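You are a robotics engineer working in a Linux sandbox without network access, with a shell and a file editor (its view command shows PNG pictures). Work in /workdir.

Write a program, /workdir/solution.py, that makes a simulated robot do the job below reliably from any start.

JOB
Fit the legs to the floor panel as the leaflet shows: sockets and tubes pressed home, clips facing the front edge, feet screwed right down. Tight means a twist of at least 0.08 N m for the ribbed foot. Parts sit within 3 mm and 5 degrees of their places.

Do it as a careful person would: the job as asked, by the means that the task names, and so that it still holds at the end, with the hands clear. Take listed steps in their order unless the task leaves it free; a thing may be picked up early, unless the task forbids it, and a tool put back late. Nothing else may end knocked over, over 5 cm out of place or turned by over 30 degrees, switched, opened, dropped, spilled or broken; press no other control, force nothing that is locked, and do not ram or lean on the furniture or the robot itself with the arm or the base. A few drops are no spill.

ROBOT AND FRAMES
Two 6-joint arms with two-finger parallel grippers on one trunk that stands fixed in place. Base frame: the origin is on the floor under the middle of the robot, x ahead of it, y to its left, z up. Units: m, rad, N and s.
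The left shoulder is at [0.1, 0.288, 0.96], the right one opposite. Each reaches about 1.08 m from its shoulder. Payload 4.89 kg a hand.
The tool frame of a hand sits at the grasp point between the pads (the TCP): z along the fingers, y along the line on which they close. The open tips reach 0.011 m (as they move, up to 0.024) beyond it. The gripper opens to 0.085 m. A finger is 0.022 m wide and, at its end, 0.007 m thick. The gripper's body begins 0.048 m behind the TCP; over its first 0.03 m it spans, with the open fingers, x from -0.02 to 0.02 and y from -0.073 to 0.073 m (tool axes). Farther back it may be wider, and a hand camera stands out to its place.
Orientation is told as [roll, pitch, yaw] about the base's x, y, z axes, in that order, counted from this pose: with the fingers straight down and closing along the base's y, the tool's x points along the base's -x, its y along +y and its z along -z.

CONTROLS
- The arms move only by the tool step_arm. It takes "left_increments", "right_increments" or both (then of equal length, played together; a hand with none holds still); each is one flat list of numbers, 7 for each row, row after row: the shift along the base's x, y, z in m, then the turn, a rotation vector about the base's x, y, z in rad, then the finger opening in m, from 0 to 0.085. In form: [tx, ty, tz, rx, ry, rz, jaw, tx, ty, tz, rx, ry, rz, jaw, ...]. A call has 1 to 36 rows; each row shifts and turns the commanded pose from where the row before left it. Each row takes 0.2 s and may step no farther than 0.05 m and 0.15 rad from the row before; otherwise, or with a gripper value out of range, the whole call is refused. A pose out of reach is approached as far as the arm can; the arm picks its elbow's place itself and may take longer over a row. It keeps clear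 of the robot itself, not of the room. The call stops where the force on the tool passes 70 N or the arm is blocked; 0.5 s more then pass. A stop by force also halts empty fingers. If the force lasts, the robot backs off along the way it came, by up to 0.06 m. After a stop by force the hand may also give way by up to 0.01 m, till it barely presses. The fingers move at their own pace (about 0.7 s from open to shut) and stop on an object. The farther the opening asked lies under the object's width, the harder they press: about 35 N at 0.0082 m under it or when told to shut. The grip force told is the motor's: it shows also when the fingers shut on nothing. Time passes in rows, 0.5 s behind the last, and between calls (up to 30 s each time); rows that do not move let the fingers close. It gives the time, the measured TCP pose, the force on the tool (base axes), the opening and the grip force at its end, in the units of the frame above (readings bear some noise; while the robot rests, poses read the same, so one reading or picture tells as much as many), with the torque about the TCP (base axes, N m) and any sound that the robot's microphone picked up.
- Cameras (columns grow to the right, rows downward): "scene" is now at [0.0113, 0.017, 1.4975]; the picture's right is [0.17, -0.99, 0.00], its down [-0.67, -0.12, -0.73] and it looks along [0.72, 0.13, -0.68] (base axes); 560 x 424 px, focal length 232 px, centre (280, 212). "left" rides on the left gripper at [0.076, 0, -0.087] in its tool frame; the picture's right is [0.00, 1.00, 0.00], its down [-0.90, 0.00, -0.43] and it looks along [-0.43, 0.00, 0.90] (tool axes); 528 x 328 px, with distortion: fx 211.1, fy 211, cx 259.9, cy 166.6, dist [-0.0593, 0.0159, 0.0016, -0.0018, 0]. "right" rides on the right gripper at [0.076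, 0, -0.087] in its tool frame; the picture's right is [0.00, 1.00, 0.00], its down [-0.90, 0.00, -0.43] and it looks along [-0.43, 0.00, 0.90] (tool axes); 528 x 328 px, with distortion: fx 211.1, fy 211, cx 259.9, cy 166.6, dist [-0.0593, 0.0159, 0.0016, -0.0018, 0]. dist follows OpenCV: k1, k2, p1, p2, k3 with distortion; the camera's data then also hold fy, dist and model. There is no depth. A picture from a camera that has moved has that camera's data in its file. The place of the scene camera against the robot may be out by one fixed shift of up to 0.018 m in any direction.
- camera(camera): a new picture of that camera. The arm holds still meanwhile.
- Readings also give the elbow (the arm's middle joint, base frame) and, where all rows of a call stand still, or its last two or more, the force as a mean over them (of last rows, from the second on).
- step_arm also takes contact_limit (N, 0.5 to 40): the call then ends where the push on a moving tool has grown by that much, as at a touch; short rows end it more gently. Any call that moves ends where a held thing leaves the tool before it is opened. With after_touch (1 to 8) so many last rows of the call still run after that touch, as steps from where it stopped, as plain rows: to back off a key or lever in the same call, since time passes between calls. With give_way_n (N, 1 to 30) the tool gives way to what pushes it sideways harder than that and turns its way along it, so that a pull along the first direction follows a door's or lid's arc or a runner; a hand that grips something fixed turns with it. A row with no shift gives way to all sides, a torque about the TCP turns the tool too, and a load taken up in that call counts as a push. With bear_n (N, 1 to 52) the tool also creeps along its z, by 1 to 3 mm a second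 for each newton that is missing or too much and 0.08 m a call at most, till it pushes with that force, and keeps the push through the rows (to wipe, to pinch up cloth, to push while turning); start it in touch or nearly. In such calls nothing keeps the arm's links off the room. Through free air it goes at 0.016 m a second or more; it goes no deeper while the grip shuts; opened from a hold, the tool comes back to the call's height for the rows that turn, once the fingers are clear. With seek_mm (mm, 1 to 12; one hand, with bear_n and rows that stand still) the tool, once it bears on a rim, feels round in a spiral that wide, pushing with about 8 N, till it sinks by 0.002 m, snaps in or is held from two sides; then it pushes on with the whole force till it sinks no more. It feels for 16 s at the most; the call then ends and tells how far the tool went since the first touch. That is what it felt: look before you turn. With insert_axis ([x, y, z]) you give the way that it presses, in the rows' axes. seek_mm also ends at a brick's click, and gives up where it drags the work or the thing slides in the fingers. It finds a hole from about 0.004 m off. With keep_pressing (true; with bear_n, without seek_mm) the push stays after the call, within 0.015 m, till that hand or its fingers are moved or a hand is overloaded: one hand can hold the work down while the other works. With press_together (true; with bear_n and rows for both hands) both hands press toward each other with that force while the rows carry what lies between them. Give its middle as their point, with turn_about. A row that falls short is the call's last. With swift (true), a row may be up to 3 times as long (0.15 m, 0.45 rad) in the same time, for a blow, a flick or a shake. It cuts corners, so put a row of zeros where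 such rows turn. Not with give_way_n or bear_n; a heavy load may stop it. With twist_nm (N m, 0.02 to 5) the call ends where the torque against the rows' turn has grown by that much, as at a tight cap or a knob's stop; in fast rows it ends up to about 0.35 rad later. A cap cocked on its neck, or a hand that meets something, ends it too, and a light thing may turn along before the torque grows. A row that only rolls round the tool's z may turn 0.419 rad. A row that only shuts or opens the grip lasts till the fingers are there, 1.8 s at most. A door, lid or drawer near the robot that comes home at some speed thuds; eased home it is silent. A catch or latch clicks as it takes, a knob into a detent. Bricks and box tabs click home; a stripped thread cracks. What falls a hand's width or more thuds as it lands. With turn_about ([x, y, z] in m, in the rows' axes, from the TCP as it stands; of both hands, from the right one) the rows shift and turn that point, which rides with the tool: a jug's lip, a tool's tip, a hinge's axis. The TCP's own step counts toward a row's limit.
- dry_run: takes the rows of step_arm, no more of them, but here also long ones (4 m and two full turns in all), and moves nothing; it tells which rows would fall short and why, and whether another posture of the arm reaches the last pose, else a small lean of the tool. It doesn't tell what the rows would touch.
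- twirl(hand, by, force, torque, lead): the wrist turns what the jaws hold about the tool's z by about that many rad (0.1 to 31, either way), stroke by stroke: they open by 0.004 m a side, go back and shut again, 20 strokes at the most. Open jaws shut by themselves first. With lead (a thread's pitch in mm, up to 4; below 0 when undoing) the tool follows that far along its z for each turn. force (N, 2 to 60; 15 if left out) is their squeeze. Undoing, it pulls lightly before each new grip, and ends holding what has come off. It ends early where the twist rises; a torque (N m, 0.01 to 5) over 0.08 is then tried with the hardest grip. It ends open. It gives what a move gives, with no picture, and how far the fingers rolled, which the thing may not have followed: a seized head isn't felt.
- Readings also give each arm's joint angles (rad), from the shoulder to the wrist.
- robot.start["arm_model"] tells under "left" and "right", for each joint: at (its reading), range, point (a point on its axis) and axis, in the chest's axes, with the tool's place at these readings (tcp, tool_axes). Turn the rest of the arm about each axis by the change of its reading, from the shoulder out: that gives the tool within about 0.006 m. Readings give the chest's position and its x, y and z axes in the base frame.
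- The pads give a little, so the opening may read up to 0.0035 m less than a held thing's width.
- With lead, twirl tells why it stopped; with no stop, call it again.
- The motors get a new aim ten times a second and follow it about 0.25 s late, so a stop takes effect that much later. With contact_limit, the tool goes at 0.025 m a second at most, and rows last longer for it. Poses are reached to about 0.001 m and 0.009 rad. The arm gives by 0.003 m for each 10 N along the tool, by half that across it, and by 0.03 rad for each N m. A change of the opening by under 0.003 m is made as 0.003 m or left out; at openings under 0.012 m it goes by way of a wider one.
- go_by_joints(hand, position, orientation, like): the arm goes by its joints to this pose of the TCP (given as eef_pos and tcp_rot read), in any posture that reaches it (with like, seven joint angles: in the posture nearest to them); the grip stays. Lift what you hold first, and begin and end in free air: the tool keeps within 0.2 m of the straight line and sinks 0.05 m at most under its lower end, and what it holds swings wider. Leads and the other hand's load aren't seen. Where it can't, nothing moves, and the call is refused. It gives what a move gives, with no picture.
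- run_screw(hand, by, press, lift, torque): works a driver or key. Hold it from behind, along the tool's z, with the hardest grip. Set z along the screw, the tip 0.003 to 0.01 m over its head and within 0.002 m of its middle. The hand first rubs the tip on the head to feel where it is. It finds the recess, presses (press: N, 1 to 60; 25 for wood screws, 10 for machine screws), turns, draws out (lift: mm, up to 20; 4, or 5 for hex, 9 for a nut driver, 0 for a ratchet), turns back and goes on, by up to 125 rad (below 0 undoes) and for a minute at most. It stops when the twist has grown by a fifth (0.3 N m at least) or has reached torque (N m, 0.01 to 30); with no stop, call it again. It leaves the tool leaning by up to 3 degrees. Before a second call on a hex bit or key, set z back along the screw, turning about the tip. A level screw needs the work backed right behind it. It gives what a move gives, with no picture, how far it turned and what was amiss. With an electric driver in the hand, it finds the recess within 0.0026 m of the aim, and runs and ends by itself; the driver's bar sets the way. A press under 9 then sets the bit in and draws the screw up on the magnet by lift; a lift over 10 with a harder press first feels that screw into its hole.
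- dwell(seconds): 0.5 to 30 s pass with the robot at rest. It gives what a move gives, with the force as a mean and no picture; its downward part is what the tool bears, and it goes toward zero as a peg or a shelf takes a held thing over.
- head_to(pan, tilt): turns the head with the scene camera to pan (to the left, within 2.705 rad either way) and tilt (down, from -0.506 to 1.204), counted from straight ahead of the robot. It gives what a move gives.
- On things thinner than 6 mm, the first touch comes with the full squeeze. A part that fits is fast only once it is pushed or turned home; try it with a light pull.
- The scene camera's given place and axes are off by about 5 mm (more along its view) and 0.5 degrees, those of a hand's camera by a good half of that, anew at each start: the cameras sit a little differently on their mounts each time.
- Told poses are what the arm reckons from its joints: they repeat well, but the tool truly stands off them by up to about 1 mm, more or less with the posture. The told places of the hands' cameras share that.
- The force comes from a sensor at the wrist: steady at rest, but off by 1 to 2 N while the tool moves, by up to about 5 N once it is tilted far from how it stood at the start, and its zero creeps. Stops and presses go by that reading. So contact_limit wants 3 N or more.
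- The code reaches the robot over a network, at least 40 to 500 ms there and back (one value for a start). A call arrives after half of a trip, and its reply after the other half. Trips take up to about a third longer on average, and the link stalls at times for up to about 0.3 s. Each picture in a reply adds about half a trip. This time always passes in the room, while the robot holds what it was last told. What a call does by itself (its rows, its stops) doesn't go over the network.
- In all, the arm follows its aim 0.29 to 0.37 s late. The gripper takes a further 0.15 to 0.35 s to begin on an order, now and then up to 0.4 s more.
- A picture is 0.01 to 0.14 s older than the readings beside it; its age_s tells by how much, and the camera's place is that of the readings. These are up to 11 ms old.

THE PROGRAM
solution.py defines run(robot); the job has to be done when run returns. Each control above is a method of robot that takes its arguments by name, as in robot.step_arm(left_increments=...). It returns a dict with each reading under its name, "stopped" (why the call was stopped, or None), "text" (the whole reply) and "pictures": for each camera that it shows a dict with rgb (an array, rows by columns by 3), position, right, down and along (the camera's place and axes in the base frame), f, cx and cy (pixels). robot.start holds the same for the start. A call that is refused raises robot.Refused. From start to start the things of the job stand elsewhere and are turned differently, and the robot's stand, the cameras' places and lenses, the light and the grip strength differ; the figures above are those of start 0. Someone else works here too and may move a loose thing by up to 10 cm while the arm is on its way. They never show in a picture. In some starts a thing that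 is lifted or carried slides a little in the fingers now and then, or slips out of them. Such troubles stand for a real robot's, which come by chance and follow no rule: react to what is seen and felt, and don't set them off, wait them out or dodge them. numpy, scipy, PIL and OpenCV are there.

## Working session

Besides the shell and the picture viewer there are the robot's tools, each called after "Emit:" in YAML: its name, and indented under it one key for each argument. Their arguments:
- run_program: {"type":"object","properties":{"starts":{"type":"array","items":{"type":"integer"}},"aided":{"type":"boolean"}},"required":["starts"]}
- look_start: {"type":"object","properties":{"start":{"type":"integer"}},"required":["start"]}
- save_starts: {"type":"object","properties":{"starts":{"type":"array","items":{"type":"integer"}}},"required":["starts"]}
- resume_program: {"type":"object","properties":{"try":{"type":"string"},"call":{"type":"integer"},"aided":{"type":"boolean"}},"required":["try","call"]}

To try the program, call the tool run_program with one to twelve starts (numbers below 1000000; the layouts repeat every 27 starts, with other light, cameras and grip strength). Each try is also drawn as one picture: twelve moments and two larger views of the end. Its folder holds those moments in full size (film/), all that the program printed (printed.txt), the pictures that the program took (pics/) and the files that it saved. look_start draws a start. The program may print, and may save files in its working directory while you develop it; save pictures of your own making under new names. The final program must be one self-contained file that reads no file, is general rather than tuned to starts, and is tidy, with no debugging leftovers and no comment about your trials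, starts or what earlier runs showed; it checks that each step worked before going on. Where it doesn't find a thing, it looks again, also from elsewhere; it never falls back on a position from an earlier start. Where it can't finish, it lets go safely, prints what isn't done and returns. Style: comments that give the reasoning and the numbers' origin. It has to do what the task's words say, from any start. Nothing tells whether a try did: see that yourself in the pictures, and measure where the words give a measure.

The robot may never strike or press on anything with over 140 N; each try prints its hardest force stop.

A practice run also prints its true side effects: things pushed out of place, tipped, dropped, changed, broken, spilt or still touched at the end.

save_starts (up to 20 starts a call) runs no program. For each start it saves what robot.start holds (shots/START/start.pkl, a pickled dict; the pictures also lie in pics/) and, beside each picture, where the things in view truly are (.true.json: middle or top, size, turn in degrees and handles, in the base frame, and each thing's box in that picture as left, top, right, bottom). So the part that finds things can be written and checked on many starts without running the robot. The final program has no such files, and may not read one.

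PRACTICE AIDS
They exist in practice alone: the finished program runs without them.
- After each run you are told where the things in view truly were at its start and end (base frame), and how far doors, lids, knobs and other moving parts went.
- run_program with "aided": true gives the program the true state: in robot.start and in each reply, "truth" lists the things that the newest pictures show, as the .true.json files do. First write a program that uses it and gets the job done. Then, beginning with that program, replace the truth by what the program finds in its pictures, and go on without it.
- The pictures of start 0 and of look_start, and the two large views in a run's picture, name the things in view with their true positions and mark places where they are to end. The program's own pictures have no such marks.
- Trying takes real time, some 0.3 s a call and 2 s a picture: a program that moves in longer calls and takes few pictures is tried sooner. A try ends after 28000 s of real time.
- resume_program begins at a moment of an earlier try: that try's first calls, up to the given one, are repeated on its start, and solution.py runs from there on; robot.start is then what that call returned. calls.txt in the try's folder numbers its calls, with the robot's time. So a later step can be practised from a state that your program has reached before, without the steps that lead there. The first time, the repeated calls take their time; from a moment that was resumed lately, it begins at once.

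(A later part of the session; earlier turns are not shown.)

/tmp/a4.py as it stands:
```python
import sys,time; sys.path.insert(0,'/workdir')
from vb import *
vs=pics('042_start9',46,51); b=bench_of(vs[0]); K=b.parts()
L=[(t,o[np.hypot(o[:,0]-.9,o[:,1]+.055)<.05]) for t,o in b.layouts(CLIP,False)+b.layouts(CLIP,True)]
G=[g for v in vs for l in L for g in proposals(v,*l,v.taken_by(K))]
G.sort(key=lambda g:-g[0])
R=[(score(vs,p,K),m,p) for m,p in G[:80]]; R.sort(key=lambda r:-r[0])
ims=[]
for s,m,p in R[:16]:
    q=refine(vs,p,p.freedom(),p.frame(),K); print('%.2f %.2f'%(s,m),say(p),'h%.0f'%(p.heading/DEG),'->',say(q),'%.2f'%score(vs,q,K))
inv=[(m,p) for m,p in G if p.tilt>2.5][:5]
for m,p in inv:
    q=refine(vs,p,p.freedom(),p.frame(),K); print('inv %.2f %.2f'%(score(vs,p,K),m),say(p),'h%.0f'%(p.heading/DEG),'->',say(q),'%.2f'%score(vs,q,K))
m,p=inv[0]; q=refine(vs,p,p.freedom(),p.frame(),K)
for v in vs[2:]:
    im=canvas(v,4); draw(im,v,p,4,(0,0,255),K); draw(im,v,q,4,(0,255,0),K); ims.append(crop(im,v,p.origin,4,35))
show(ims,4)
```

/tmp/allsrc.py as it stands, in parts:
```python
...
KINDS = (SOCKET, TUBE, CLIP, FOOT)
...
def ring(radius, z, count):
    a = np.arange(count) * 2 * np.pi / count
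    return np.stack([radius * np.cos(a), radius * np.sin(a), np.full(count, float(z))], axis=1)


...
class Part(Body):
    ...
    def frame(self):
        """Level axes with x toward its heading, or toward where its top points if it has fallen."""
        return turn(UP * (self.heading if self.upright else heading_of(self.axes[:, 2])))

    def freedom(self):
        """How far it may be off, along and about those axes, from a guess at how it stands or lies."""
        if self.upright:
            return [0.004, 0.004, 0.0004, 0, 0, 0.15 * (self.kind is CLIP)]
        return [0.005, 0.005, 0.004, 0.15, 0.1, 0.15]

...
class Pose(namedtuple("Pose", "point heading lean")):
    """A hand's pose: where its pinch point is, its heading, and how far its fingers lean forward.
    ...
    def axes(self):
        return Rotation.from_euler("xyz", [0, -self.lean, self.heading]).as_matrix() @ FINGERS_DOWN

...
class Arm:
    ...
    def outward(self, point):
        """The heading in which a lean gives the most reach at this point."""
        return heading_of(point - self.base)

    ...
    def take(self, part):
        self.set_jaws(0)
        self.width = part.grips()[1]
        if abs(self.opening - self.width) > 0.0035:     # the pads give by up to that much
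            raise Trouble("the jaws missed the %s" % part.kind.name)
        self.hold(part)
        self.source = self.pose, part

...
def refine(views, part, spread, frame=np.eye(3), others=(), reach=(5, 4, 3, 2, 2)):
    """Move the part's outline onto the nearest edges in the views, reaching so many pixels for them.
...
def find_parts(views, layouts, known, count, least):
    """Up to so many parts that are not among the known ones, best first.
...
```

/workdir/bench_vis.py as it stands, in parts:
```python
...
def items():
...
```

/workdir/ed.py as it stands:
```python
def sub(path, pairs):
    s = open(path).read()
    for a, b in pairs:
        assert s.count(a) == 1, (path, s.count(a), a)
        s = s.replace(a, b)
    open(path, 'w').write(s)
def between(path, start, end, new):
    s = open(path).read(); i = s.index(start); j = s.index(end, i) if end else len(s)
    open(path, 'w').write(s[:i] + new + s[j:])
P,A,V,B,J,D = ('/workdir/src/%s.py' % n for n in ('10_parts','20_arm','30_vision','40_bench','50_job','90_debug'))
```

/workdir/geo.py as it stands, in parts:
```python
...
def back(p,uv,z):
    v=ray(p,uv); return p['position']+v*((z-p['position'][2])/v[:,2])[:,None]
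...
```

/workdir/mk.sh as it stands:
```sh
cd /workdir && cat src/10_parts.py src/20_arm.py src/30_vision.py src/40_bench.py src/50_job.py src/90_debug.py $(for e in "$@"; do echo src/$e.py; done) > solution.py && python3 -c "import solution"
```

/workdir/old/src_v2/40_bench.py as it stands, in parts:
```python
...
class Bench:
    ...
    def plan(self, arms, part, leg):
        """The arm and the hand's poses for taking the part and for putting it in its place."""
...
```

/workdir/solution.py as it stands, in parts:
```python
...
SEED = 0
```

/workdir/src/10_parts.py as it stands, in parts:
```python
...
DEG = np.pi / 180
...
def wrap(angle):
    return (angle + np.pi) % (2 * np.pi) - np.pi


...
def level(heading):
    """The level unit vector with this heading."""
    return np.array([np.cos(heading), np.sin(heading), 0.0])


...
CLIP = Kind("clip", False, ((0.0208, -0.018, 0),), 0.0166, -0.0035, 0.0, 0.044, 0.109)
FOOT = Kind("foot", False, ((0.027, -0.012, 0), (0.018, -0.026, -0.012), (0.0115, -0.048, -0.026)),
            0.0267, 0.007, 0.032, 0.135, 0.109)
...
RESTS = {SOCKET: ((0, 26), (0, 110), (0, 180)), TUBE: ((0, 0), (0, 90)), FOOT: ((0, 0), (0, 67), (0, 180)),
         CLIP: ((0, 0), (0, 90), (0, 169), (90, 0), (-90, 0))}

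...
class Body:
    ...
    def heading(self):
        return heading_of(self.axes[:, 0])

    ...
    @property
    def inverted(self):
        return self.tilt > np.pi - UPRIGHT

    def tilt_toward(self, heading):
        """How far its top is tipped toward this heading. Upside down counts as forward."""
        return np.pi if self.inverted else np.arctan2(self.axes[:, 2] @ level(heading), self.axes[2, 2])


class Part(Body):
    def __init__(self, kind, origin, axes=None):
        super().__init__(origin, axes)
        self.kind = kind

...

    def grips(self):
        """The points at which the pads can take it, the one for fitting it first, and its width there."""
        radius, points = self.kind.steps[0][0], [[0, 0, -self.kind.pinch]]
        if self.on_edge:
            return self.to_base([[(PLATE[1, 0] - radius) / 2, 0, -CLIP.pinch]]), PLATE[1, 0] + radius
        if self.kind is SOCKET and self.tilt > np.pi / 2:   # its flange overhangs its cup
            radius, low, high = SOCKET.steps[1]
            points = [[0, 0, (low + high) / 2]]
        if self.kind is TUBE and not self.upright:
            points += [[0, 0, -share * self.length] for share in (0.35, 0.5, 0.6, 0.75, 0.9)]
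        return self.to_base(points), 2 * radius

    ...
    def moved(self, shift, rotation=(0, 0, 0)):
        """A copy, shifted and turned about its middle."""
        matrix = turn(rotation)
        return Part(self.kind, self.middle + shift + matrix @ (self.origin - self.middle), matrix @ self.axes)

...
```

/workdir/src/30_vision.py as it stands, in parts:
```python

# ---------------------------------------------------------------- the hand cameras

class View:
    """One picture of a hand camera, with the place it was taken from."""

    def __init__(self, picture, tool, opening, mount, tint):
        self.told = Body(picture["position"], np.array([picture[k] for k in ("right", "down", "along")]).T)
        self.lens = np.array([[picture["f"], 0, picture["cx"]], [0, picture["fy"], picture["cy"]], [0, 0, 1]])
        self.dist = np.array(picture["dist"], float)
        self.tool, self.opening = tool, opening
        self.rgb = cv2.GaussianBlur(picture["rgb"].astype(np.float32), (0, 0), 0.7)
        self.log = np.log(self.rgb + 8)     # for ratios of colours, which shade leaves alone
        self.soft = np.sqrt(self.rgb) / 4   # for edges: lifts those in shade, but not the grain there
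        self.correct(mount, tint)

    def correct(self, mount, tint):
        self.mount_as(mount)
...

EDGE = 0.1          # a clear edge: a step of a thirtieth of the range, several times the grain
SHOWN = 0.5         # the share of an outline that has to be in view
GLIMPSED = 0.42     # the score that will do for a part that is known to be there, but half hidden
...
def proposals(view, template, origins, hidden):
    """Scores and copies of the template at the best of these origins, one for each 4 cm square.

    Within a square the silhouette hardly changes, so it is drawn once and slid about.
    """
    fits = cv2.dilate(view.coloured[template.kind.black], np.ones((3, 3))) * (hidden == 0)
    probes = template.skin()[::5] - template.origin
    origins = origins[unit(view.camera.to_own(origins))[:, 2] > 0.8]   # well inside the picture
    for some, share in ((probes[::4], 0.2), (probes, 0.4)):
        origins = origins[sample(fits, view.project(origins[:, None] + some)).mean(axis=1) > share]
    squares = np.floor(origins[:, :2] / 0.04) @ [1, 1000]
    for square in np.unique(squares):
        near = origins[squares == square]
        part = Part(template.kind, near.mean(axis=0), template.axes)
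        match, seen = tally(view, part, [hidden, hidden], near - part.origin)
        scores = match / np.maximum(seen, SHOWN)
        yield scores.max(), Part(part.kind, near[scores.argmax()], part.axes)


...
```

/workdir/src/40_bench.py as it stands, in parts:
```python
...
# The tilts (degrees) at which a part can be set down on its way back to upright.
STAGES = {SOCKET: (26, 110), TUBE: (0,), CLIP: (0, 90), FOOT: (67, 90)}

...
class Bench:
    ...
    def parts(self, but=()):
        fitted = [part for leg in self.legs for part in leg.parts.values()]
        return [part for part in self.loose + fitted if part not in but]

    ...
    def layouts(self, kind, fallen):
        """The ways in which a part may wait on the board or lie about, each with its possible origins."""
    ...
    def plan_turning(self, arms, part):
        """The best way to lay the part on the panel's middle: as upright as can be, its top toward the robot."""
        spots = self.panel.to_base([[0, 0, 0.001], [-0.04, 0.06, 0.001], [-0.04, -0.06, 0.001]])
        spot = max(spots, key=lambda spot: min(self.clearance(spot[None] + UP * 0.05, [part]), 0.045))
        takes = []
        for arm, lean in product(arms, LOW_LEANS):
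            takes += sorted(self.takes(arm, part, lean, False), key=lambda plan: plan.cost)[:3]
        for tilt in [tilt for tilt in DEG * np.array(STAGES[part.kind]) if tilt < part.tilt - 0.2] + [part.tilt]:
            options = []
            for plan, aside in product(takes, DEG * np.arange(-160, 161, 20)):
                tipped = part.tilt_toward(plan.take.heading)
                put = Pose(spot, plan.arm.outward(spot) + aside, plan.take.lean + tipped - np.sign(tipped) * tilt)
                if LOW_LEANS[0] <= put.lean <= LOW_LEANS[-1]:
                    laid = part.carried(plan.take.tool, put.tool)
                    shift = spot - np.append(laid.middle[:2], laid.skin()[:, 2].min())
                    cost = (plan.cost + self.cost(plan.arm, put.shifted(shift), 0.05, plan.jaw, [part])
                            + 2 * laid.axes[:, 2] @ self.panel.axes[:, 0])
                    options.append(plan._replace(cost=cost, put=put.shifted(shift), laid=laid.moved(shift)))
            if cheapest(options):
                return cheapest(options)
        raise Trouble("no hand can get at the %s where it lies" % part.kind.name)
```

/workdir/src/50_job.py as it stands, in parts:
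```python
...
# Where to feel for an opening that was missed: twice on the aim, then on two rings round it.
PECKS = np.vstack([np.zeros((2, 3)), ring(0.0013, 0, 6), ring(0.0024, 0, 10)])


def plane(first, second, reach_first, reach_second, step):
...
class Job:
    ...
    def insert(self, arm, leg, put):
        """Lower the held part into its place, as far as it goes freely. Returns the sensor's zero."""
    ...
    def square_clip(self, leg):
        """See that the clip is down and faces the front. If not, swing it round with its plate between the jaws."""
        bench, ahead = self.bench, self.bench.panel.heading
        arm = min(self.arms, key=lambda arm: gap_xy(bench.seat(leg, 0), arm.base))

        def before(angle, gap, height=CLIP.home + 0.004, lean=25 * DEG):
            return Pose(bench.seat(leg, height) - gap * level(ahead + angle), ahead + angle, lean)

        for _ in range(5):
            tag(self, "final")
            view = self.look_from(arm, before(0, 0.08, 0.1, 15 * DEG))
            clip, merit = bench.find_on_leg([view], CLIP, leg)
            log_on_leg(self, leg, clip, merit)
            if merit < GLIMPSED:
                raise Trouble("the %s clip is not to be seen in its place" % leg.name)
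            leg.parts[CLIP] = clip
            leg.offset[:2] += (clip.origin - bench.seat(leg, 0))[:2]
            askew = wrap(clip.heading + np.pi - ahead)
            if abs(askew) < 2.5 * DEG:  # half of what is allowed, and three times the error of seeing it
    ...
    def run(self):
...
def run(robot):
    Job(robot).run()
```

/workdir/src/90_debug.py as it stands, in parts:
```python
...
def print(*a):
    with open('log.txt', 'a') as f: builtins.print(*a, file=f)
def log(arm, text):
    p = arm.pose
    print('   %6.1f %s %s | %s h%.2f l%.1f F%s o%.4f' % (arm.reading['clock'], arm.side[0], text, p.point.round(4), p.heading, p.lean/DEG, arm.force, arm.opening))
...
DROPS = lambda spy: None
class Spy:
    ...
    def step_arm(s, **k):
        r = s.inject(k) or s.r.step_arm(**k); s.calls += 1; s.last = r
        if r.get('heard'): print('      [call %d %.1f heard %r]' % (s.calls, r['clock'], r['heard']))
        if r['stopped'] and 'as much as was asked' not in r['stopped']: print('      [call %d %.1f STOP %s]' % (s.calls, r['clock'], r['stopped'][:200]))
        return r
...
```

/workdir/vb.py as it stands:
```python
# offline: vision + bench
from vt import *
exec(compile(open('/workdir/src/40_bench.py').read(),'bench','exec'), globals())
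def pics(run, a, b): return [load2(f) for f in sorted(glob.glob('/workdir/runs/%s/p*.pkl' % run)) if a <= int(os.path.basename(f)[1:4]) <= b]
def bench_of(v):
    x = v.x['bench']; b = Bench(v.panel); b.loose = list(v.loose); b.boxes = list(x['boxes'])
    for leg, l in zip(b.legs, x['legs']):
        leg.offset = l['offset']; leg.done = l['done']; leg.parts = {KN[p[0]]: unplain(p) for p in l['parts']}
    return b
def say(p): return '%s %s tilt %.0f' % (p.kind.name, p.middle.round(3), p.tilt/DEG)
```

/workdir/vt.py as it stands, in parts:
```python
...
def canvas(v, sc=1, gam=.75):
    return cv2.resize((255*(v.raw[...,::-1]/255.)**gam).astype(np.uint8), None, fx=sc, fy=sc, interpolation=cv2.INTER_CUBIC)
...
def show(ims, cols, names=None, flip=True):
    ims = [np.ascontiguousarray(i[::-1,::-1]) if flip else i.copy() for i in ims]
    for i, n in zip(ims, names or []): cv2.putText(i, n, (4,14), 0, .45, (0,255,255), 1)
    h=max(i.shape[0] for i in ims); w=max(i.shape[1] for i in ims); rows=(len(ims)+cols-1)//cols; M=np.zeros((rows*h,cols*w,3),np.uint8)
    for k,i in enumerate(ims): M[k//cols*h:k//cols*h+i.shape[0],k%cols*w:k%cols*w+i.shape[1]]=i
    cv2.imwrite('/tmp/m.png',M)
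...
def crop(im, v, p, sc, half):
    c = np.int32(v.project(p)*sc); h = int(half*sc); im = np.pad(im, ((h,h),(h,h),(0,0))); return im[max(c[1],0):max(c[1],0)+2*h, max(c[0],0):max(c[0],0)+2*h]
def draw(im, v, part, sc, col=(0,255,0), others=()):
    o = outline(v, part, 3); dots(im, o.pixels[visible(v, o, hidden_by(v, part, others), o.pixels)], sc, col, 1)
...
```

View /tmp/m.png

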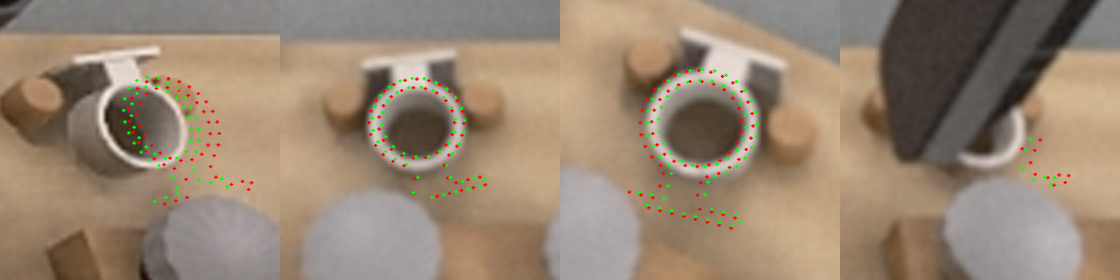

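```bash
cd /workdir && nproc && ./py - <<'EOF'
from ed import *
sub(P,[("(0, 90), (0, 169), (90, 0)","(0, 90), (0, 191), (90, 0)"),
("""    def tilt_toward(self, heading):
        \"\"\"How far its top is tipped toward this heading. Upside down counts as forward.\"\"\"
        return np.pi if self.inverted else np.arctan2(self.axes[:, 2] @ level(heading), self.axes[2, 2])

""",""),
("""    def grips(self):
""","""    def tilt_toward(self, heading):
        \"\"\"How far its top has been tipped toward this heading, by the way that is best to go back.\"\"\"
        tipped = np.arctan2(self.axes[:, 2] @ level(heading), self.axes[2, 2])
        if self.kind is CLIP and self.tilt > 130 * DEG:     # the way that brings its plate under it
            return np.pi * np.sign(-self.axes[:, 0] @ level(heading)) + wrap(tipped - np.pi)
        return np.pi if self.inverted else tipped

    def grips(self):
""")])
sub(B,[("CLIP: (0, 90), FOOT","CLIP: (0, 100), FOOT"),
("""        for tilt in [tilt for tilt in DEG * np.array(STAGES[part.kind]) if tilt < part.tilt - 0.2] + [part.tilt]:
""","""        # Where it cannot be turned from the place it lies in, it is at first only moved.
        for tilt in [tilt for tilt in DEG * np.array(STAGES[part.kind]) if tilt < part.tilt - 0.2] + [None]:
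"""),
("""                put = Pose(spot, plan.arm.outward(spot) + aside, plan.take.lean + tipped - np.sign(tipped) * tilt)
""","""                back = 0 if tilt is None else tipped - np.sign(tipped) * tilt
                put = Pose(spot, plan.arm.outward(spot) + aside, plan.take.lean + back)
""")])
EOF
python3 - <<'EOF'
s=open('/workdir/src/10_parts.py').read()
i=s.index('def inverted'); print(s[i-20:i+200])
EOF
./py /tmp/a4.py | head -8
```

```text
2


    @property
    def inverted(self):
        return self.tilt > np.pi - UPRIGHT


class Part(Body):
    def __init__(self, kind, origin, axes=None):
        super().__init__(origin, axes)
        self.kind = kind

   
0.82 0.86 clip [ 0.895 -0.055  0.764] tilt 169 h-0 -> clip [ 0.897 -0.055  0.764] tilt 169 0.93
0.82 0.75 clip [ 0.895 -0.055  0.764] tilt 169 h-0 -> clip [ 0.897 -0.055  0.764] tilt 169 0.93
0.80 0.83 clip [ 0.895 -0.055  0.764] tilt 169 h15 -> clip [ 0.896 -0.054  0.764] tilt 169 0.93
0.80 0.76 clip [ 0.895 -0.055  0.764] tilt 169 h15 -> clip [ 0.896 -0.054  0.764] tilt 169 0.93
0.75 0.73 clip [ 0.895 -0.054  0.764] tilt 169 h-15 -> clip [ 0.896 -0.054  0.764] tilt 170 0.80
0.74 0.74 clip [ 0.896 -0.053  0.764] tilt 169 h45 -> clip [ 0.896 -0.054  0.764] tilt 171 0.76
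0.74 0.71 clip [ 0.896 -0.053  0.764] tilt 169 h45 -> clip [ 0.896 -0.054  0.764] tilt 171 0.76
0.73 0.75 clip [ 0.896 -0.053  0.764] tilt 169 h60 -> clip [ 0.896 -0.055  0.764] tilt 172 0.79
```

```bash
cd /workdir && cat > /tmp/a5.py <<'EOF'
import sys,time,cProfile,pstats; sys.path.insert(0,'/workdir')
from vb import *
vs=pics('042_start9',46,51); b=bench_of(vs[0])
L=b.layouts(CLIP,False)+b.layouts(CLIP,True)
cProfile.run("f=find_parts(vs,L,b.parts(),2,.3)",'/tmp/prof'); print([say(p) for p in f],np.round(find_parts.info,2))
pstats.Stats('/tmp/prof').sort_stats('cumtime').print_stats(9)
EOF
./py /tmp/a5.py | grep -v "^$" | cut -c1-140 | head -16
```

```text
['clip [ 0.897 -0.055  0.764] tilt 169', 'clip [0.975 0.497 0.765] tilt 89'] [0.93 0.51]
Sun Dec 27 04:25:18 2026    /tmp/prof
         56867271 function calls in 110.605 seconds
   Ordered by: cumulative time
   List reduced from 188 to 9 due to restriction <9>
   ncalls  tottime  percall  cumtime  percall filename:lineno(function)
        1    0.000    0.000  110.605  110.605 {built-in method builtins.exec}
        1    0.002    0.002  110.605  110.605 <string>:1(<module>)
        1    0.062    0.062  110.603  110.603 allsrc:828(find_parts)
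    45411    2.870    0.000  106.103    0.002 allsrc:792(proposals)
    45627    8.549    0.000   98.593    0.002 allsrc:730(tally)
    46107    3.193    0.000   57.713    0.001 allsrc:691(outline)
   171713    6.986    0.000   36.144    0.000 allsrc:677(trace)
   360274   12.846    0.000   25.344    0.000 allsrc:510(project)
   463678    3.355    0.000   16.037    0.000 allsrc:550(sample)
```

```bash
cd /workdir && ./py - <<'EOF'
from ed import *
sub(V,[("""        self.correct(mount, tint)

    def correct""","""        contrast = cv2.morphologyEx(self.soft, cv2.MORPH_GRADIENT, np.ones((5, 5))).max(axis=2)
        self.near_edge = cv2.dilate(contrast, np.ones((11, 11))) > 2 * EDGE
        self.correct(mount, tint)

    def correct"""),
("np.ones((3, 3))) * (hidden == 0)","np.ones((3, 3))) * view.near_edge * (hidden == 0)"),
("EDGE = 0.1          # a clear edge: a step of a thirtieth of the range, several times the grain\n",""),
("""the hand cameras

class View""","""the hand cameras

EDGE = 0.1          # a clear edge: a step of a thirtieth of the range, several times the grain


class View""")])
EOF
./py /tmp/a5.py | grep -v "^$" | cut -c1-140 | head -10
cat > /tmp/a6.py <<'EOF'
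import sys,time; sys.path.insert(0,'/workdir')
from vb import *
vs=pics('042_start9',46,51)
show([np.uint8(255*np.dstack([v.near_edge*v.coloured[False]*(v.hand==0),v.near_edge*v.coloured[True]*(v.hand==0),v.raw[...,1]/400.])) for v in vs[:4]],2)
EOF
./py /tmp/a6.py
```

```text
['clip [ 0.897 -0.055  0.764] tilt 169', 'clip [0.975 0.497 0.765] tilt 89'] [0.93 0.51]
Sun Dec 27 04:26:56 2026    /tmp/prof
         46148049 function calls in 80.487 seconds
   Ordered by: cumulative time
   List reduced from 188 to 9 due to restriction <9>
   ncalls  tottime  percall  cumtime  percall filename:lineno(function)
        1    0.000    0.000   80.487   80.487 {built-in method builtins.exec}
        1    0.002    0.002   80.487   80.487 <string>:1(<module>)
        1    0.049    0.049   80.485   80.485 allsrc:832(find_parts)
    36313    2.150    0.000   76.083    0.002 allsrc:796(proposals)
```

View /tmp/m.png

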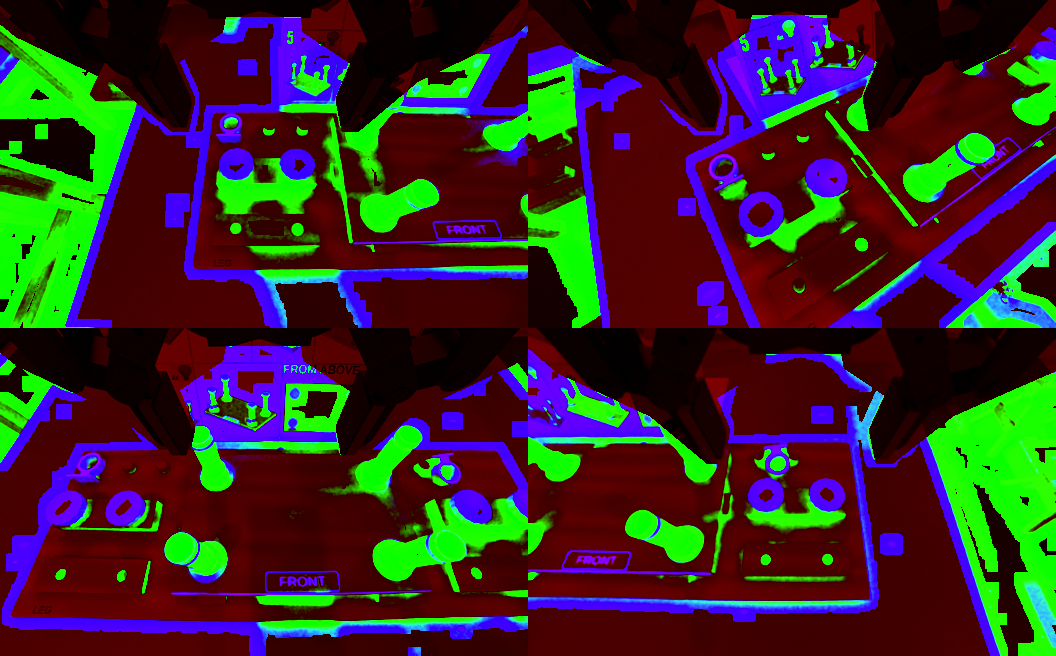

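```bash
cd /workdir && ./py - <<'EOF'
from ed import *
sub(V,[("""        contrast = cv2.morphologyEx(self.soft, cv2.MORPH_GRADIENT, np.ones((5, 5))).max(axis=2)
        self.near_edge = cv2.dilate(contrast, np.ones((11, 11))) > 2 * EDGE
""",""),
(" * view.near_edge",""),
("""the hand cameras

EDGE = 0.1          # a clear edge: a step of a thirtieth of the range, several times the grain


class View""","""the hand cameras

class View"""),
("SHOWN = 0.5 ","EDGE = 0.1          # a clear edge: a step of a thirtieth of the range, several times the grain\nSHOWN = 0.5 ")])
sub(J,[("        for _ in range(5):\n            try:\n                if self.shaken:","        for _ in range(ATTEMPTS):\n            try:\n                if self.shaken:"),
("PECKS = np.vstack([np.zeros((2, 3)), ring(0.0013, 0, 6), ring(0.0024, 0, 10)])\n","PECKS = np.vstack([np.zeros((2, 3)), ring(0.0013, 0, 6), ring(0.0024, 0, 10)])\nATTEMPTS = 6    # at each step\n")])
EOF
cat > src/exp_drop.py <<'EOF'

# test rig: let parts go somewhere on their way
class Enough(BaseException): pass
def inject(s, k):
    if 'plan' not in s.__dict__:
        s.rng = np.random.default_rng(int(s.start['pictures']['scene']['rgb'].sum()) + SEED)
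        s.plan = {(kind, i): [int(s.rng.integers(3, 17)) for _ in range(n)] for kind, n in DROPS.items() for i in range(4)}; s.rows = 0
    arm = [a for a in s.job.arms if a.load is not None]
    if not arm or s.step is None or not s.carrying: s.rows = 0; return None
    arm = arm[0]; key = arm.side + '_increments'; step = (s.step[0], s.job.bench.legs.index(s.step[1]))
    if key not in k or not s.plan.get(step): return None
    rows = np.reshape(k[key], (-1, 7)); m = s.plan[step][0] - s.rows; s.rows += len(rows)
    if m >= len(rows) and len(rows) < 7: return None
    m = min(m, len(rows) - 3)
    del s.plan[step][0]; rows = rows[:m + 3].copy(); rows[max(m - 2, 0):, 6] = arm.width + .009
    r = s.r.step_arm(**{key: [float(v) for v in rows.ravel()]}); print('INJECTED drop', r[arm.side + '_eef_pos'], r.get('heard'))
    r = s.r.step_arm(**{key: [0, 0, 0, 0, 0, 0, 0.0]}); s.calls += 1; s.job.fails = 0
    return dict(r, stopped='the held thing left the tool')
Spy.inject = inject
Spy.carrying = False
_log_plan, _stock, _fit = log_plan, Job.take_stock, Job.fit
def log_plan(job, p): job.arms[0].robot.carrying = p.laid is None; _log_plan(job, p)
def take_stock(self, leg):
    self.fails = getattr(self, 'fails', 0) + 1
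    if self.fails > 4: raise Enough
    _stock(self, leg)
def fit(self, leg, last):
    if KINDS.index(last) > max(map(KINDS.index, DROPS)): raise Enough
    _fit(self, leg, last); self.fails = 0
def finish(self, leg): raise Enough
Job.take_stock, Job.fit, Job.finish, Job.screw_home = take_stock, fit, finish, lambda self, leg: None
ATTEMPTS = 20
_run = run
def run(robot):
    try: _run(robot)
    except Enough: print('ENOUGH')
EOF
cat > dg.sh <<'EOF'
# digest of drop tests
for r in /workdir/runs/$1_*; do echo "== $r"; grep -E "CRASH|Trouble|NONE|INJECT|PLAN|STOCK|  loose|  true|on leg|set down|peck [1-9]|Not done|All four|ENOUGH|^(socket|tube|clip|foot) " $r/log.txt | tail -n +4 | grep -v "slipped out" | grep -vE "on leg.* (0\.[0-3]|0\.[7-9])[0-9] h" | grep -v "loose clip.*tilt 0.0/0" | grep -vE "on leg .* clip 0.[56]" | grep -v "  true" | sed -e 's/  */ /g' -e 's/|.*//' -e 's/cpu.*//' | cut -c1-${2:-150}; done
EOF
echo 'DROPS = {CLIP: 3}; SEED = 0' > src/exp_cfg.py; sh mk.sh exp_drop exp_cfg && echo ok
```

```text
ok
```

Emit:
run_program:
  starts: [1,9,12]
  aided: true

```text
start 1: the program ran to its end; ended at 1085 s after 435 calls; force stops 0; side effects: none; picture: runs/043_start1/film.png
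truly, at the start (base frame, m): plinth clip middle [0.913, 0.548, 0.766], turned -90.0 degrees; plinth clip middle [0.913, -0.208, 0.766], turned -90.0 degrees; leg socket middle [0.727, 0.432, 0.771], turned -90.0 degrees; leg tube middle [0.915, 0.41, 0.804], turned -90.0 degrees; ribbed foot middle [0.82, 0.432, 0.778], turned -90.0 degrees; leg socket middle [0.727, 0.527, 0.771], turned -90.0 degrees; leg tube middle [0.915, 0.475, 0.804], turned -90.0 degrees; ribbed foot middle [0.82, 0.527, 0.778], turned -90.0 degrees; leg socket middle [0.727, -0.092, 0.771], turned -90.0 degrees; leg tube middle [0.915, -0.07, 0.804], turned -90.0 degrees; ribbed foot middle [0.82, -0.092, 0.778], turned -90.0 degrees; leg socket middle [0.727, -0.187, 0.771], turned -90.0 degrees; leg tube middle [0.915, -0.135, 0.804], turned -90.0 degrees; ribbed foot middle [0.82, -0.187, 0.778], turned -90.0 degrees
truly, at the end (base frame, m): plinth clip middle [0.913, 0.548, 0.766], turned -90.0 degrees; plinth clip middle [0.779, 0.118, 0.798], turned 57.0 degrees; leg socket middle [0.889, 0.305, 0.778], turned -100.0 degrees; leg tube middle [0.889, 0.305, 0.827], turned -126.0 degrees; ribbed foot middle [0.82, 0.432, 0.778], turned -90.0 degrees; leg socket middle [0.749, 0.305, 0.778], turned -107.0 degrees; leg tube middle [0.749, 0.305, 0.827], turned -105.0 degrees; ribbed foot middle [0.82, 0.527, 0.778], turned -90.0 degrees; leg socket middle [0.889, 0.035, 0.778], turned -77.0 degrees; leg tube middle [0.889, 0.035, 0.827], turned -123.0 degrees; ribbed foot middle [0.82, -0.092, 0.778], turned -90.0 degrees; leg socket middle [0.749, 0.035, 0.778], turned -77.0 degrees; leg tube middle [0.749, 0.035, 0.827], turned -75.0 degrees; ribbed foot middle [0.82, -0.187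, 0.778], turned -90.0 degrees; unit floor panel middle [0.819, 0.17, 0.761], turned -90.0 degrees; leg kit board middle [0.815, 0.17, 0.758], turned -90.0 degrees
truly, parts that move: laser bracket slides from 0 (shut) to 160 (open) mm: -0 at the start, -0 to -0 on the way, -0 at the end

start 9: the program ran to its end; ended at 1328 s after 480 calls; force stops 0; side effects: none; picture: runs/043_start9/film.png
truly, at the start (base frame, m): plinth clip middle [0.913, 0.598, 0.766], turned -90.0 degrees; plinth clip middle [0.913, -0.158, 0.766], turned -90.0 degrees; leg socket middle [0.727, 0.482, 0.771], turned -90.0 degrees; leg tube middle [0.915, 0.46, 0.804], turned -90.0 degrees; ribbed foot middle [0.82, 0.482, 0.778], turned -90.0 degrees; leg socket middle [0.727, 0.577, 0.771], turned -90.0 degrees; leg tube middle [0.915, 0.525, 0.804], turned -90.0 degrees; ribbed foot middle [0.82, 0.577, 0.778], turned -90.0 degrees; leg socket middle [0.727, -0.042, 0.771], turned -90.0 degrees; leg tube middle [0.915, -0.02, 0.804], turned -90.0 degrees; ribbed foot middle [0.82, -0.042, 0.778], turned -90.0 degrees; leg socket middle [0.727, -0.137, 0.771], turned -90.0 degrees; leg tube middle [0.915, -0.085, 0.804], turned -90.0 degrees; ribbed foot middle [0.82, -0.137, 0.778], turned -90.0 degrees
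truly, at the end (base frame, m): plinth clip middle [0.864, 0.519, 0.77], turned 7.0 degrees; plinth clip middle [0.743, 0.085, 0.81], turned -90.0 degrees; leg socket middle [0.89, 0.355, 0.778], turned -100.0 degrees; leg tube middle [0.89, 0.355, 0.827], turned -118.0 degrees; ribbed foot middle [0.819, 0.481, 0.778], turned -93.0 degrees; leg socket middle [0.75, 0.355, 0.778], turned -108.0 degrees; leg tube middle [0.75, 0.355, 0.827], turned -103.0 degrees; ribbed foot middle [0.82, 0.577, 0.778], turned -90.0 degrees; leg socket middle [0.89, 0.085, 0.778], turned -78.0 degrees; leg tube middle [0.89, 0.085, 0.827], turned -74.0 degrees; ribbed foot middle [0.82, -0.042, 0.778], turned -90.0 degrees; leg socket middle [0.75, 0.085, 0.778], turned -77.0 degrees; leg tube middle [0.75, 0.085, 0.827], turned -75.0 degrees; ribbed foot middle [0.82, -0.137, 0.778], turned -90.0 degrees; unit floor panel middle [0.82, 0.22, 0.761], turned -90.0 degrees; leg kit board middle [0.815, 0.22, 0.758], turned -90.0 degrees

start 12: the program ran to its end; ended at 1275 s after 467 calls; force stops 0; side effects: none; picture: runs/043_start12/film.png
truly, at the start (base frame, m): plinth clip middle [0.913, 0.548, 0.766], turned -90.0 degrees; plinth clip middle [0.927, -0.194, 0.766], turned -90.0 degrees; leg socket middle [0.727, 0.432, 0.771], turned -90.0 degrees; leg tube middle [0.915, 0.41, 0.804], turned -90.0 degrees; ribbed foot middle [0.82, 0.432, 0.778], turned -90.0 degrees; leg socket middle [0.727, 0.527, 0.771], turned -90.0 degrees; leg tube middle [0.915, 0.475, 0.804], turned -90.0 degrees; ribbed foot middle [0.82, 0.527, 0.778], turned -90.0 degrees; leg socket middle [0.727, -0.092, 0.771], turned -90.0 degrees; leg tube middle [0.915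, -0.07, 0.804], turned -90.0 degrees; ribbed foot middle [0.82, -0.092, 0.778], turned -90.0 degrees; leg socket middle [0.727, -0.187, 0.771], turned -90.0 degrees; leg tube middle [0.915, -0.135, 0.804], turned -90.0 degrees; ribbed foot middle [0.82, -0.187, 0.778], turned -90.0 degrees; unit floor panel middle [0.82, 0.17, 0.761], turned -90.0 degrees; leg kit board middle [0.815, 0.17, 0.758], turned -90.0 degrees
truly, at the end (base frame, m): plinth clip middle [0.809, 0.367, 0.787], turned -114.0 degrees; plinth clip middle [0.743, 0.035, 0.81], turned -90.0 degrees; leg socket middle [0.89, 0.305, 0.778], turned -99.0 degrees; leg tube middle [0.89, 0.305, 0.827], turned -127.0 degrees; ribbed foot middle [0.82, 0.431, 0.778], turned -90.0 degrees; leg socket middle [0.75, 0.305, 0.778], turned -108.0 degrees; leg tube middle [0.75, 0.305, 0.827], turned -103.0 degrees; ribbed foot middle [0.82, 0.527, 0.778], turned -90.0 degrees; leg socket middle [0.89, 0.035, 0.778], turned -77.0 degrees; leg tube middle [0.89, 0.035, 0.827], turned -123.0 degrees; ribbed foot middle [0.818, -0.094, 0.778], turned -87.0 degrees; leg socket middle [0.75, 0.035, 0.778], turned -77.0 degrees; leg tube middle [0.75, 0.035, 0.827], turned -76.0 degrees; ribbed foot middle [0.82, -0.187, 0.778], turned -90.0 degrees; unit floor panel middle [0.82, 0.17, 0.761], turned -90.0 degrees; leg kit board middle [0.815, 0.17, 0.758], turned -90.0 degrees
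truly, parts that move: laser bracket slides from 0 (shut) to 160 (open) mm: -0 at the start, -0 to -0 on the way, -0 at the end
```

```bash
cd /workdir && sh dg.sh 043 | grep -vE "^(socket|tube) "
```

```text
== /workdir/runs/043_start1
clip front right
INJECTED drop [0.854, -0.0864, 0.9769] thud
 STOCK p038 missing [] [0.83] 
 loose clip [ 0.891 -0.209 0.788] err [11.2 0.1 0.7] tilt 89.9/90 dyaw 104.6
clip front right
 PLAN right cost 2.2 jaw 0.054 take [ 0.879 -0.209 0.788] h2 l35 put [0.82 0.17 0.792] h158 l-55 laid 0 
Trouble: the right arm fell 168 mm short
 548.8 r set down 0.1 
 STOCK p045 missing [] [0.82] 
 loose clip [ 0.891 -0.209 0.788] err [10.5 0.1 0.5] tilt 90.3/90 dyaw 62.7
clip front right
 PLAN right cost 2.2 jaw 0.054 take [ 0.879 -0.209 0.787] h3 l35 put [0.82 0.17 0.792] h158 l-55 laid 0 
 p046 near [0.25 0.35 0.93] NONE
Trouble: the clip is no longer where it was
 STOCK p052 missing [] [0.82] 
 loose clip [ 0.934 -0.17 0.787] err [10.6 0.2 0. ] tilt 90.6/90 dyaw 34.7
clip front right
 PLAN right cost 2.5 jaw 0.054 take [ 0.921 -0.17 0.787] h2 l30 put [0.82 0.17 0.792] h158 l-61 laid 0 
 PLAN right cost 2.2 jaw 0.054 take [ 0.927 -0.17 0.786] h1 l30 put [0.82 0.17 0.792] h158 l-53 laid 0 
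 703.4 r set down -2.9 
INJECTED drop [0.8092, 0.1672, 0.9773] None
 STOCK p062 missing [] [0.98] 
clip front right
INJECTED drop [0.7667, 0.125, 0.9773] thud
 STOCK p069 missing [] [0.81] 
 loose clip [0.775 0.121 0.806] err [0.9 2.8 0.6] tilt 90.5/90 dyaw 170.7
clip front right
 PLAN left cost -0.7 jaw 0.054 take [0.785 0.114 0.805] h-33 l30 put [0.808 0.166 0.806] h-158 l30 laid 91 
 p070 near [0.55 0.55 1. ] NONE
Trouble: the clip is no longer where it was
 STOCK p076 missing [] [0.79] 
 loose clip [0.775 0.121 0.806] err [1. 2.9 0.6] tilt 90.7/90 dyaw 180.0
clip front right
 PLAN left cost -0.7 jaw 0.054 take [0.786 0.114 0.805] h-32 l30 put [0.808 0.166 0.806] h-158 l30 laid 91 
 p077 near [0.55 0.55 1. ] NONE
Trouble: the clip is no longer where it was
 STOCK p083 missing [] [0.82] 
 loose clip [0.775 0.121 0.806] err [1. 2.8 0.8] tilt 90.3/90 dyaw 145.5
clip front right
 PLAN left cost -0.7 jaw 0.054 take [0.786 0.114 0.806] h-33 l30 put [0.808 0.166 0.806] h-158 l30 laid 90 
 p084 near [0.54 0.54 1. ] NONE
Trouble: the clip is no longer where it was
 STOCK p090 missing [] [0.82] 
 loose clip [0.775 0.121 0.806] err [0.9 2.6 1. ] tilt 90.3/90 dyaw 134.7
clip front right
 PLAN left cost -0.7 jaw 0.054 take [0.785 0.114 0.806] h-33 l30 put [0.808 0.166 0.806] h-158 l30 laid 90 
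 p091 near [0.51 0.54 1. ] NONE
Trouble: the clip is no longer where it was
ENOUGH
== /workdir/runs/043_start12
clip front right
 p032 near [0.13 0.17 1. ] NONE
Trouble: the clip is no longer where it was
 STOCK p038 missing [] [0.99] 
clip front right
INJECTED drop [0.8354, -0.0556, 0.9769] thud
 STOCK p045 missing [] [0.98] 
clip front right
INJECTED drop [0.7897, 0.0341, 0.9771] thud
 STOCK p052 missing [] [0.73] 
 loose clip [ 0.813 -0.037 0.788] err [5.2 4. 0.8] tilt 90.7/90 dyaw 22.6
clip front right
 PLAN right cost 3.2 jaw 0.054 take [ 0.813 -0.049 0.788] h87 l30 put [0.82 0.169 0.792] h158 l-61 laid 0 
 684.0 r set down 0.8 
INJECTED drop [0.7898, 0.1283, 0.9759] thud
 STOCK p060 missing [] [0.88 0.99] 
clip front right
clip front left
INJECTED drop [0.7906, 0.3035, 0.9777] thud
 STOCK p070 missing [] [0.59] 
 loose clip [0.81 0.383 0.811] err [ 5.6 15.7 17.2] tilt 86.4/90 dyaw -19.3
clip front left
 PLAN left cost 3.2 jaw 0.054 take [0.821 0.378 0.812] h160 l30 put [0.82 0.169 0.792] h-158 l-56 laid 0 
 p071 near [0.31 0.44 1. ] NONE
Trouble: the clip is no longer where it was
 STOCK p077 missing ['clip'] [0.57] 
 STOCK p083 missing ['clip'] [0.56] 
clip front left
Trouble: no clip is left to be seen
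 STOCK p089 missing ['clip'] [0.5] 
 STOCK p095 missing ['clip'] [0.57] 
clip front left
Trouble: no clip is left to be seen
 STOCK p101 missing ['clip'] [0.57] 
 STOCK p107 missing ['clip'] [0.56] 
clip front left
Trouble: no clip is left to be seen
ENOUGH
== /workdir/runs/043_start9
clip front right
INJECTED drop [0.7801, 0.0783, 0.977] thud
 STOCK p038 missing [] [0.81] 
 loose clip [0.813 0.232 0.806] err [9.8 2.5 0.8] tilt 89.8/90 dyaw -172.4
clip front right
 PLAN left cost 2.2 jaw 0.054 take [0.801 0.228 0.806] h-163 l-55 put [0.819 0.221 0.792] h-15 l35 laid 0 
 536.7 l set down 0.1 
INJECTED drop [0.8159, 0.2225, 0.9421] None
 STOCK p046 missing [] [0.99] 
clip front right
INJECTED drop [0.8039, 0.1942, 0.9772] thud
 STOCK p053 missing [] [0.98] 
clip front right
clip front left
INJECTED drop [0.8048, 0.3858, 0.9778] None
 STOCK p063 missing [] [0.99] 
clip front left
INJECTED drop [0.8863, 0.4681, 0.9768] thud
 STOCK p070 missing ['clip'] [0.53] 
 STOCK p076 missing [] [0.58] 
 loose clip [0.976 0.494 0.763] err [109.6 -25.1 -15.6] tilt 92.7/139 dyaw -173.7
clip front left
Trouble: no hand can get at the clip where it lies
 STOCK p082 missing ['clip'] [0.56] 
 STOCK p088 missing ['clip'] [0.56] 
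clip front left
Trouble: no clip is left to be seen
 STOCK p094 missing ['clip'] [0.57] 
 STOCK p100 missing ['clip'] [0.56] 
clip front left
Trouble: no clip is left to be seen
 STOCK p106 missing ['clip'] [0.56] 
 STOCK p112 missing ['clip'] [0.57] 
clip front left
Trouble: no clip is left to be seen
ENOUGH
```

```bash
cd /workdir && grep -n -B8 -A3 "fell 168" runs/043_start1/log.txt | cut -c1-220; head -3 runs/043_start1/calls.txt | cut -c1-300; grep -n -E "^ *(2[4-6][0-9])\b" runs/043_start1/calls.txt | cut -c1-160 | awk 'NR>0' | sed -n 1,30p
```

```text
92-      p038 on leg front right tube 0.80 h110.6 yaw 179.9 err [0.3 1.1 1.1] tilt 0.0/0
93-   STOCK p038 missing [] [0.83] cpu 121
94-      loose clip [0.919 0.548 0.761] err [-0.9  0.2 -0.3] tilt 0.0/0 dyaw 0.8
95-      loose clip [ 0.891 -0.209  0.788] err [11.2  0.1  0.7] tilt 89.9/90 dyaw 104.6
96-      true plinth clip [0.885, -0.209, 0.78] tilt 90 yaw -89.0
97-clip front right
98-   PLAN right cost 2.2 jaw 0.054 take [ 0.879 -0.209  0.788] h2 l35 put [0.82  0.17  0.792] h158 l-55 laid 0 cpu 121
99-      p039 near [0.79 0.79 0.87] clip [ 0.8808 -0.2083  0.7873] err [9.8 0.8 0.3] tilt 89.7/90 dyaw 170.1
100:Trouble: the right arm fell 168 mm short
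101-    548.8 r set down 0.1 | [ 0.878  -0.2094  0.7876] h0.04 l35.3 F[0.9 0.2 2.6] o0.0416
102-      p045 on leg front right clip 0.19 h43.8 yaw -0.4 err [-133.3  244.4   17.4] tilt 0.0/90 dyaw 179.7
103-      p045 on leg front right tube 0.76 h110.3 yaw 179.9 err [0.1 0.8 0.8] tilt 0.0/0
1 1.4 s step_arm
2 2.8 s step_arm
3 5.7 s step_arm
240:240 458.4 s step_arm
241:241 459.8 s step_arm
242:242 464.4 s step_arm
243:243 467.6 s step_arm
244:244 467.7 s camera
245:245 470.8 s step_arm
246:246 470.9 s camera
247:247 473.8 s step_arm
248:248 473.9 s camera
249:249 477.8 s step_arm
250:250 481.6 s step_arm
251:251 481.8 s camera
252:252 484.6 s step_arm
253:253 484.7 s camera
254:254 487.6 s step_arm
255:255 487.7 s camera
256:256 522.4 s step_arm
257:257 522.5 s camera
258:258 523.7 s step_arm
259:259 524.7 s step_arm
260:260 527.1 s step_arm
261:261 529.4 s step_arm
262:262 530.8 s step_arm
263:263 535.9 s step_arm
264:264 536.9 s step_arm
265:265 537.9 s step_arm
266:266 539.0 s step_arm
267:267 540.1 s step_arm
268:268 544.7 s step_arm
269:269 547.6 s step_arm
```

```bash
cd /workdir && cat > /tmp/a7.py <<'EOF'
import sys,time; sys.path.insert(0,'/workdir')
from vb import *
ims=[];names=[]
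v=pics('043_start1',70,70)[0]; p=[q for q in v.loose if q.kind is CLIP and not q.upright][0]
im=canvas(v,2); draw(im,v,refine([v],p,p.freedom(),p.frame()),2); ims.append(crop(im,v,p.middle,2,70)); names.append('1/70')
v=pics('043_start1',46,46)[0]; p=[q for q in v.loose if q.kind is CLIP and not q.upright][0]
im=canvas(v,2); draw(im,v,p,2); ims.append(crop(im,v,p.middle,2,70)); names.append('1/46')
for run,ns,c in (('043_start12',(65,67,71),[.809,.367,.787]),('043_start9',(65,66,72),[.864,.519,.77])):
  for n in ns:
    v=pics(run,n,n)[0]; sc=2 if n==71 else 4; im=canvas(v,sc); ims.append(crop(im,v,np.array(c),sc,140//sc)); names.append(run[-2:]+'/%d'%n)
show(ims,4,names)
EOF
./py /tmp/a7.py
```

```text
(no output)
```

View /tmp/m.png

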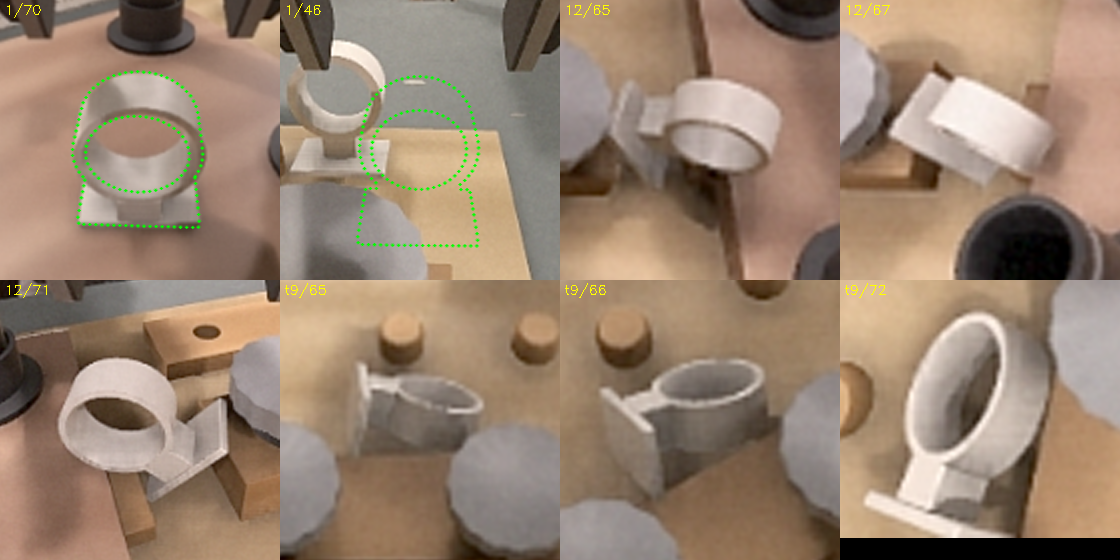

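```bash
cd /workdir && cat > solution.py <<'EOF'
def run(robot):
    print(robot.start['text'][:1500])
EOF
```

```text
(no output)
```

Emit:
resume_program:
  try: "runs/043_start1"
  call: 263

```text
start 1: the program ran to its end; ended at 536 s after 0 calls; force stops 0; side effects: legs clip1 is still touched; picture: runs/044_start1/film.png
truly, at the start (base frame, m): plinth clip middle [0.913, 0.548, 0.766], turned -90.0 degrees; plinth clip middle [0.913, -0.208, 0.766], turned -90.0 degrees; leg socket middle [0.727, 0.432, 0.771], turned -90.0 degrees; leg tube middle [0.915, 0.41, 0.804], turned -90.0 degrees; ribbed foot middle [0.82, 0.432, 0.778], turned -90.0 degrees; leg socket middle [0.727, 0.527, 0.771], turned -90.0 degrees; leg tube middle [0.915, 0.475, 0.804], turned -90.0 degrees; ribbed foot middle [0.82, 0.527, 0.778], turned -90.0 degrees; leg socket middle [0.727, -0.092, 0.771], turned -90.0 degrees; leg tube middle [0.915, -0.07, 0.804], turned -90.0 degrees; ribbed foot middle [0.82, -0.092, 0.778], turned -90.0 degrees; leg socket middle [0.727, -0.187, 0.771], turned -90.0 degrees; leg tube middle [0.915, -0.135, 0.804], turned -90.0 degrees; ribbed foot middle [0.82, -0.187, 0.778], turned -90.0 degrees
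truly, at the end (base frame, m): plinth clip middle [0.913, 0.548, 0.766], turned -90.0 degrees; plinth clip middle [0.822, -0.006, 0.896], turned 0.0 degrees; leg socket middle [0.889, 0.305, 0.778], turned -100.0 degrees; leg tube middle [0.889, 0.305, 0.827], turned -126.0 degrees; ribbed foot middle [0.82, 0.432, 0.778], turned -90.0 degrees; leg socket middle [0.749, 0.305, 0.778], turned -107.0 degrees; leg tube middle [0.749, 0.305, 0.827], turned -105.0 degrees; ribbed foot middle [0.82, 0.527, 0.778], turned -90.0 degrees; leg socket middle [0.889, 0.035, 0.778], turned -77.0 degrees; leg tube middle [0.889, 0.035, 0.827], turned -123.0 degrees; ribbed foot middle [0.82, -0.092, 0.778], turned -90.0 degrees; leg socket middle [0.749, 0.035, 0.778], turned -77.0 degrees; leg tube middle [0.749, 0.035, 0.827], turned -75.0 degrees; ribbed foot middle [0.82, -0.187, 0.778], turned -90.0 degrees; unit floor panel middle [0.819, 0.17, 0.761], turned -90.0 degrees; leg kit board middle [0.815, 0.17, 0.758], turned -90.0 degrees
clock: 535.9
left_eef_pos: [0.5193, 0.5409, 1.0515]
left_tcp_rot: [0.0, 0.0, 0.0]
left_force: [0.9, 0.8, 0.5]
left_moment: [-0.13, 0.12, -0.02]
left_opening: 0.0851
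left_grasp_force: 0.1
left_joint angles: [-0.543, -0.059, 0.0, 1.864, 1.805, 1.571, -0.543]
left_elbow: [0.0421, 0.4009, 1.3841]
right_eef_pos: [0.8216, -0.0015, 0.9181]
right_tcp_rot: [-0.005, 0.283, 1.592]
right_force: [0.5, -0.1, -0.3]
right_moment: [0.04, 0.09, -0.06]
right_opening: 0.0416
right_grasp_force: 29.6
right_joint angles: [0.421, 1.304, 0.0, 0.037, 1.232, 1.833, -1.157]
right_elbow: [0.4323, -0.2458, 1.0719]
right hand out of reach, approached as far as the arm can: row 20 (row 20: joint 3 at its end (1 is at the shoulder); short by 0.014 m and 0.105 rad)
right joints allow a turn about the tool's z of: [4.189, -1.745]
chest position: [-0.0002, 0.0002, 0.9599]
chest axes: [[1.0, 0.0001, 0.0], [-0.0001, 1.0, 0.0], [0.0, 0.0, 1.0]]
head pan, tilt: [0.204, 0.749]
```

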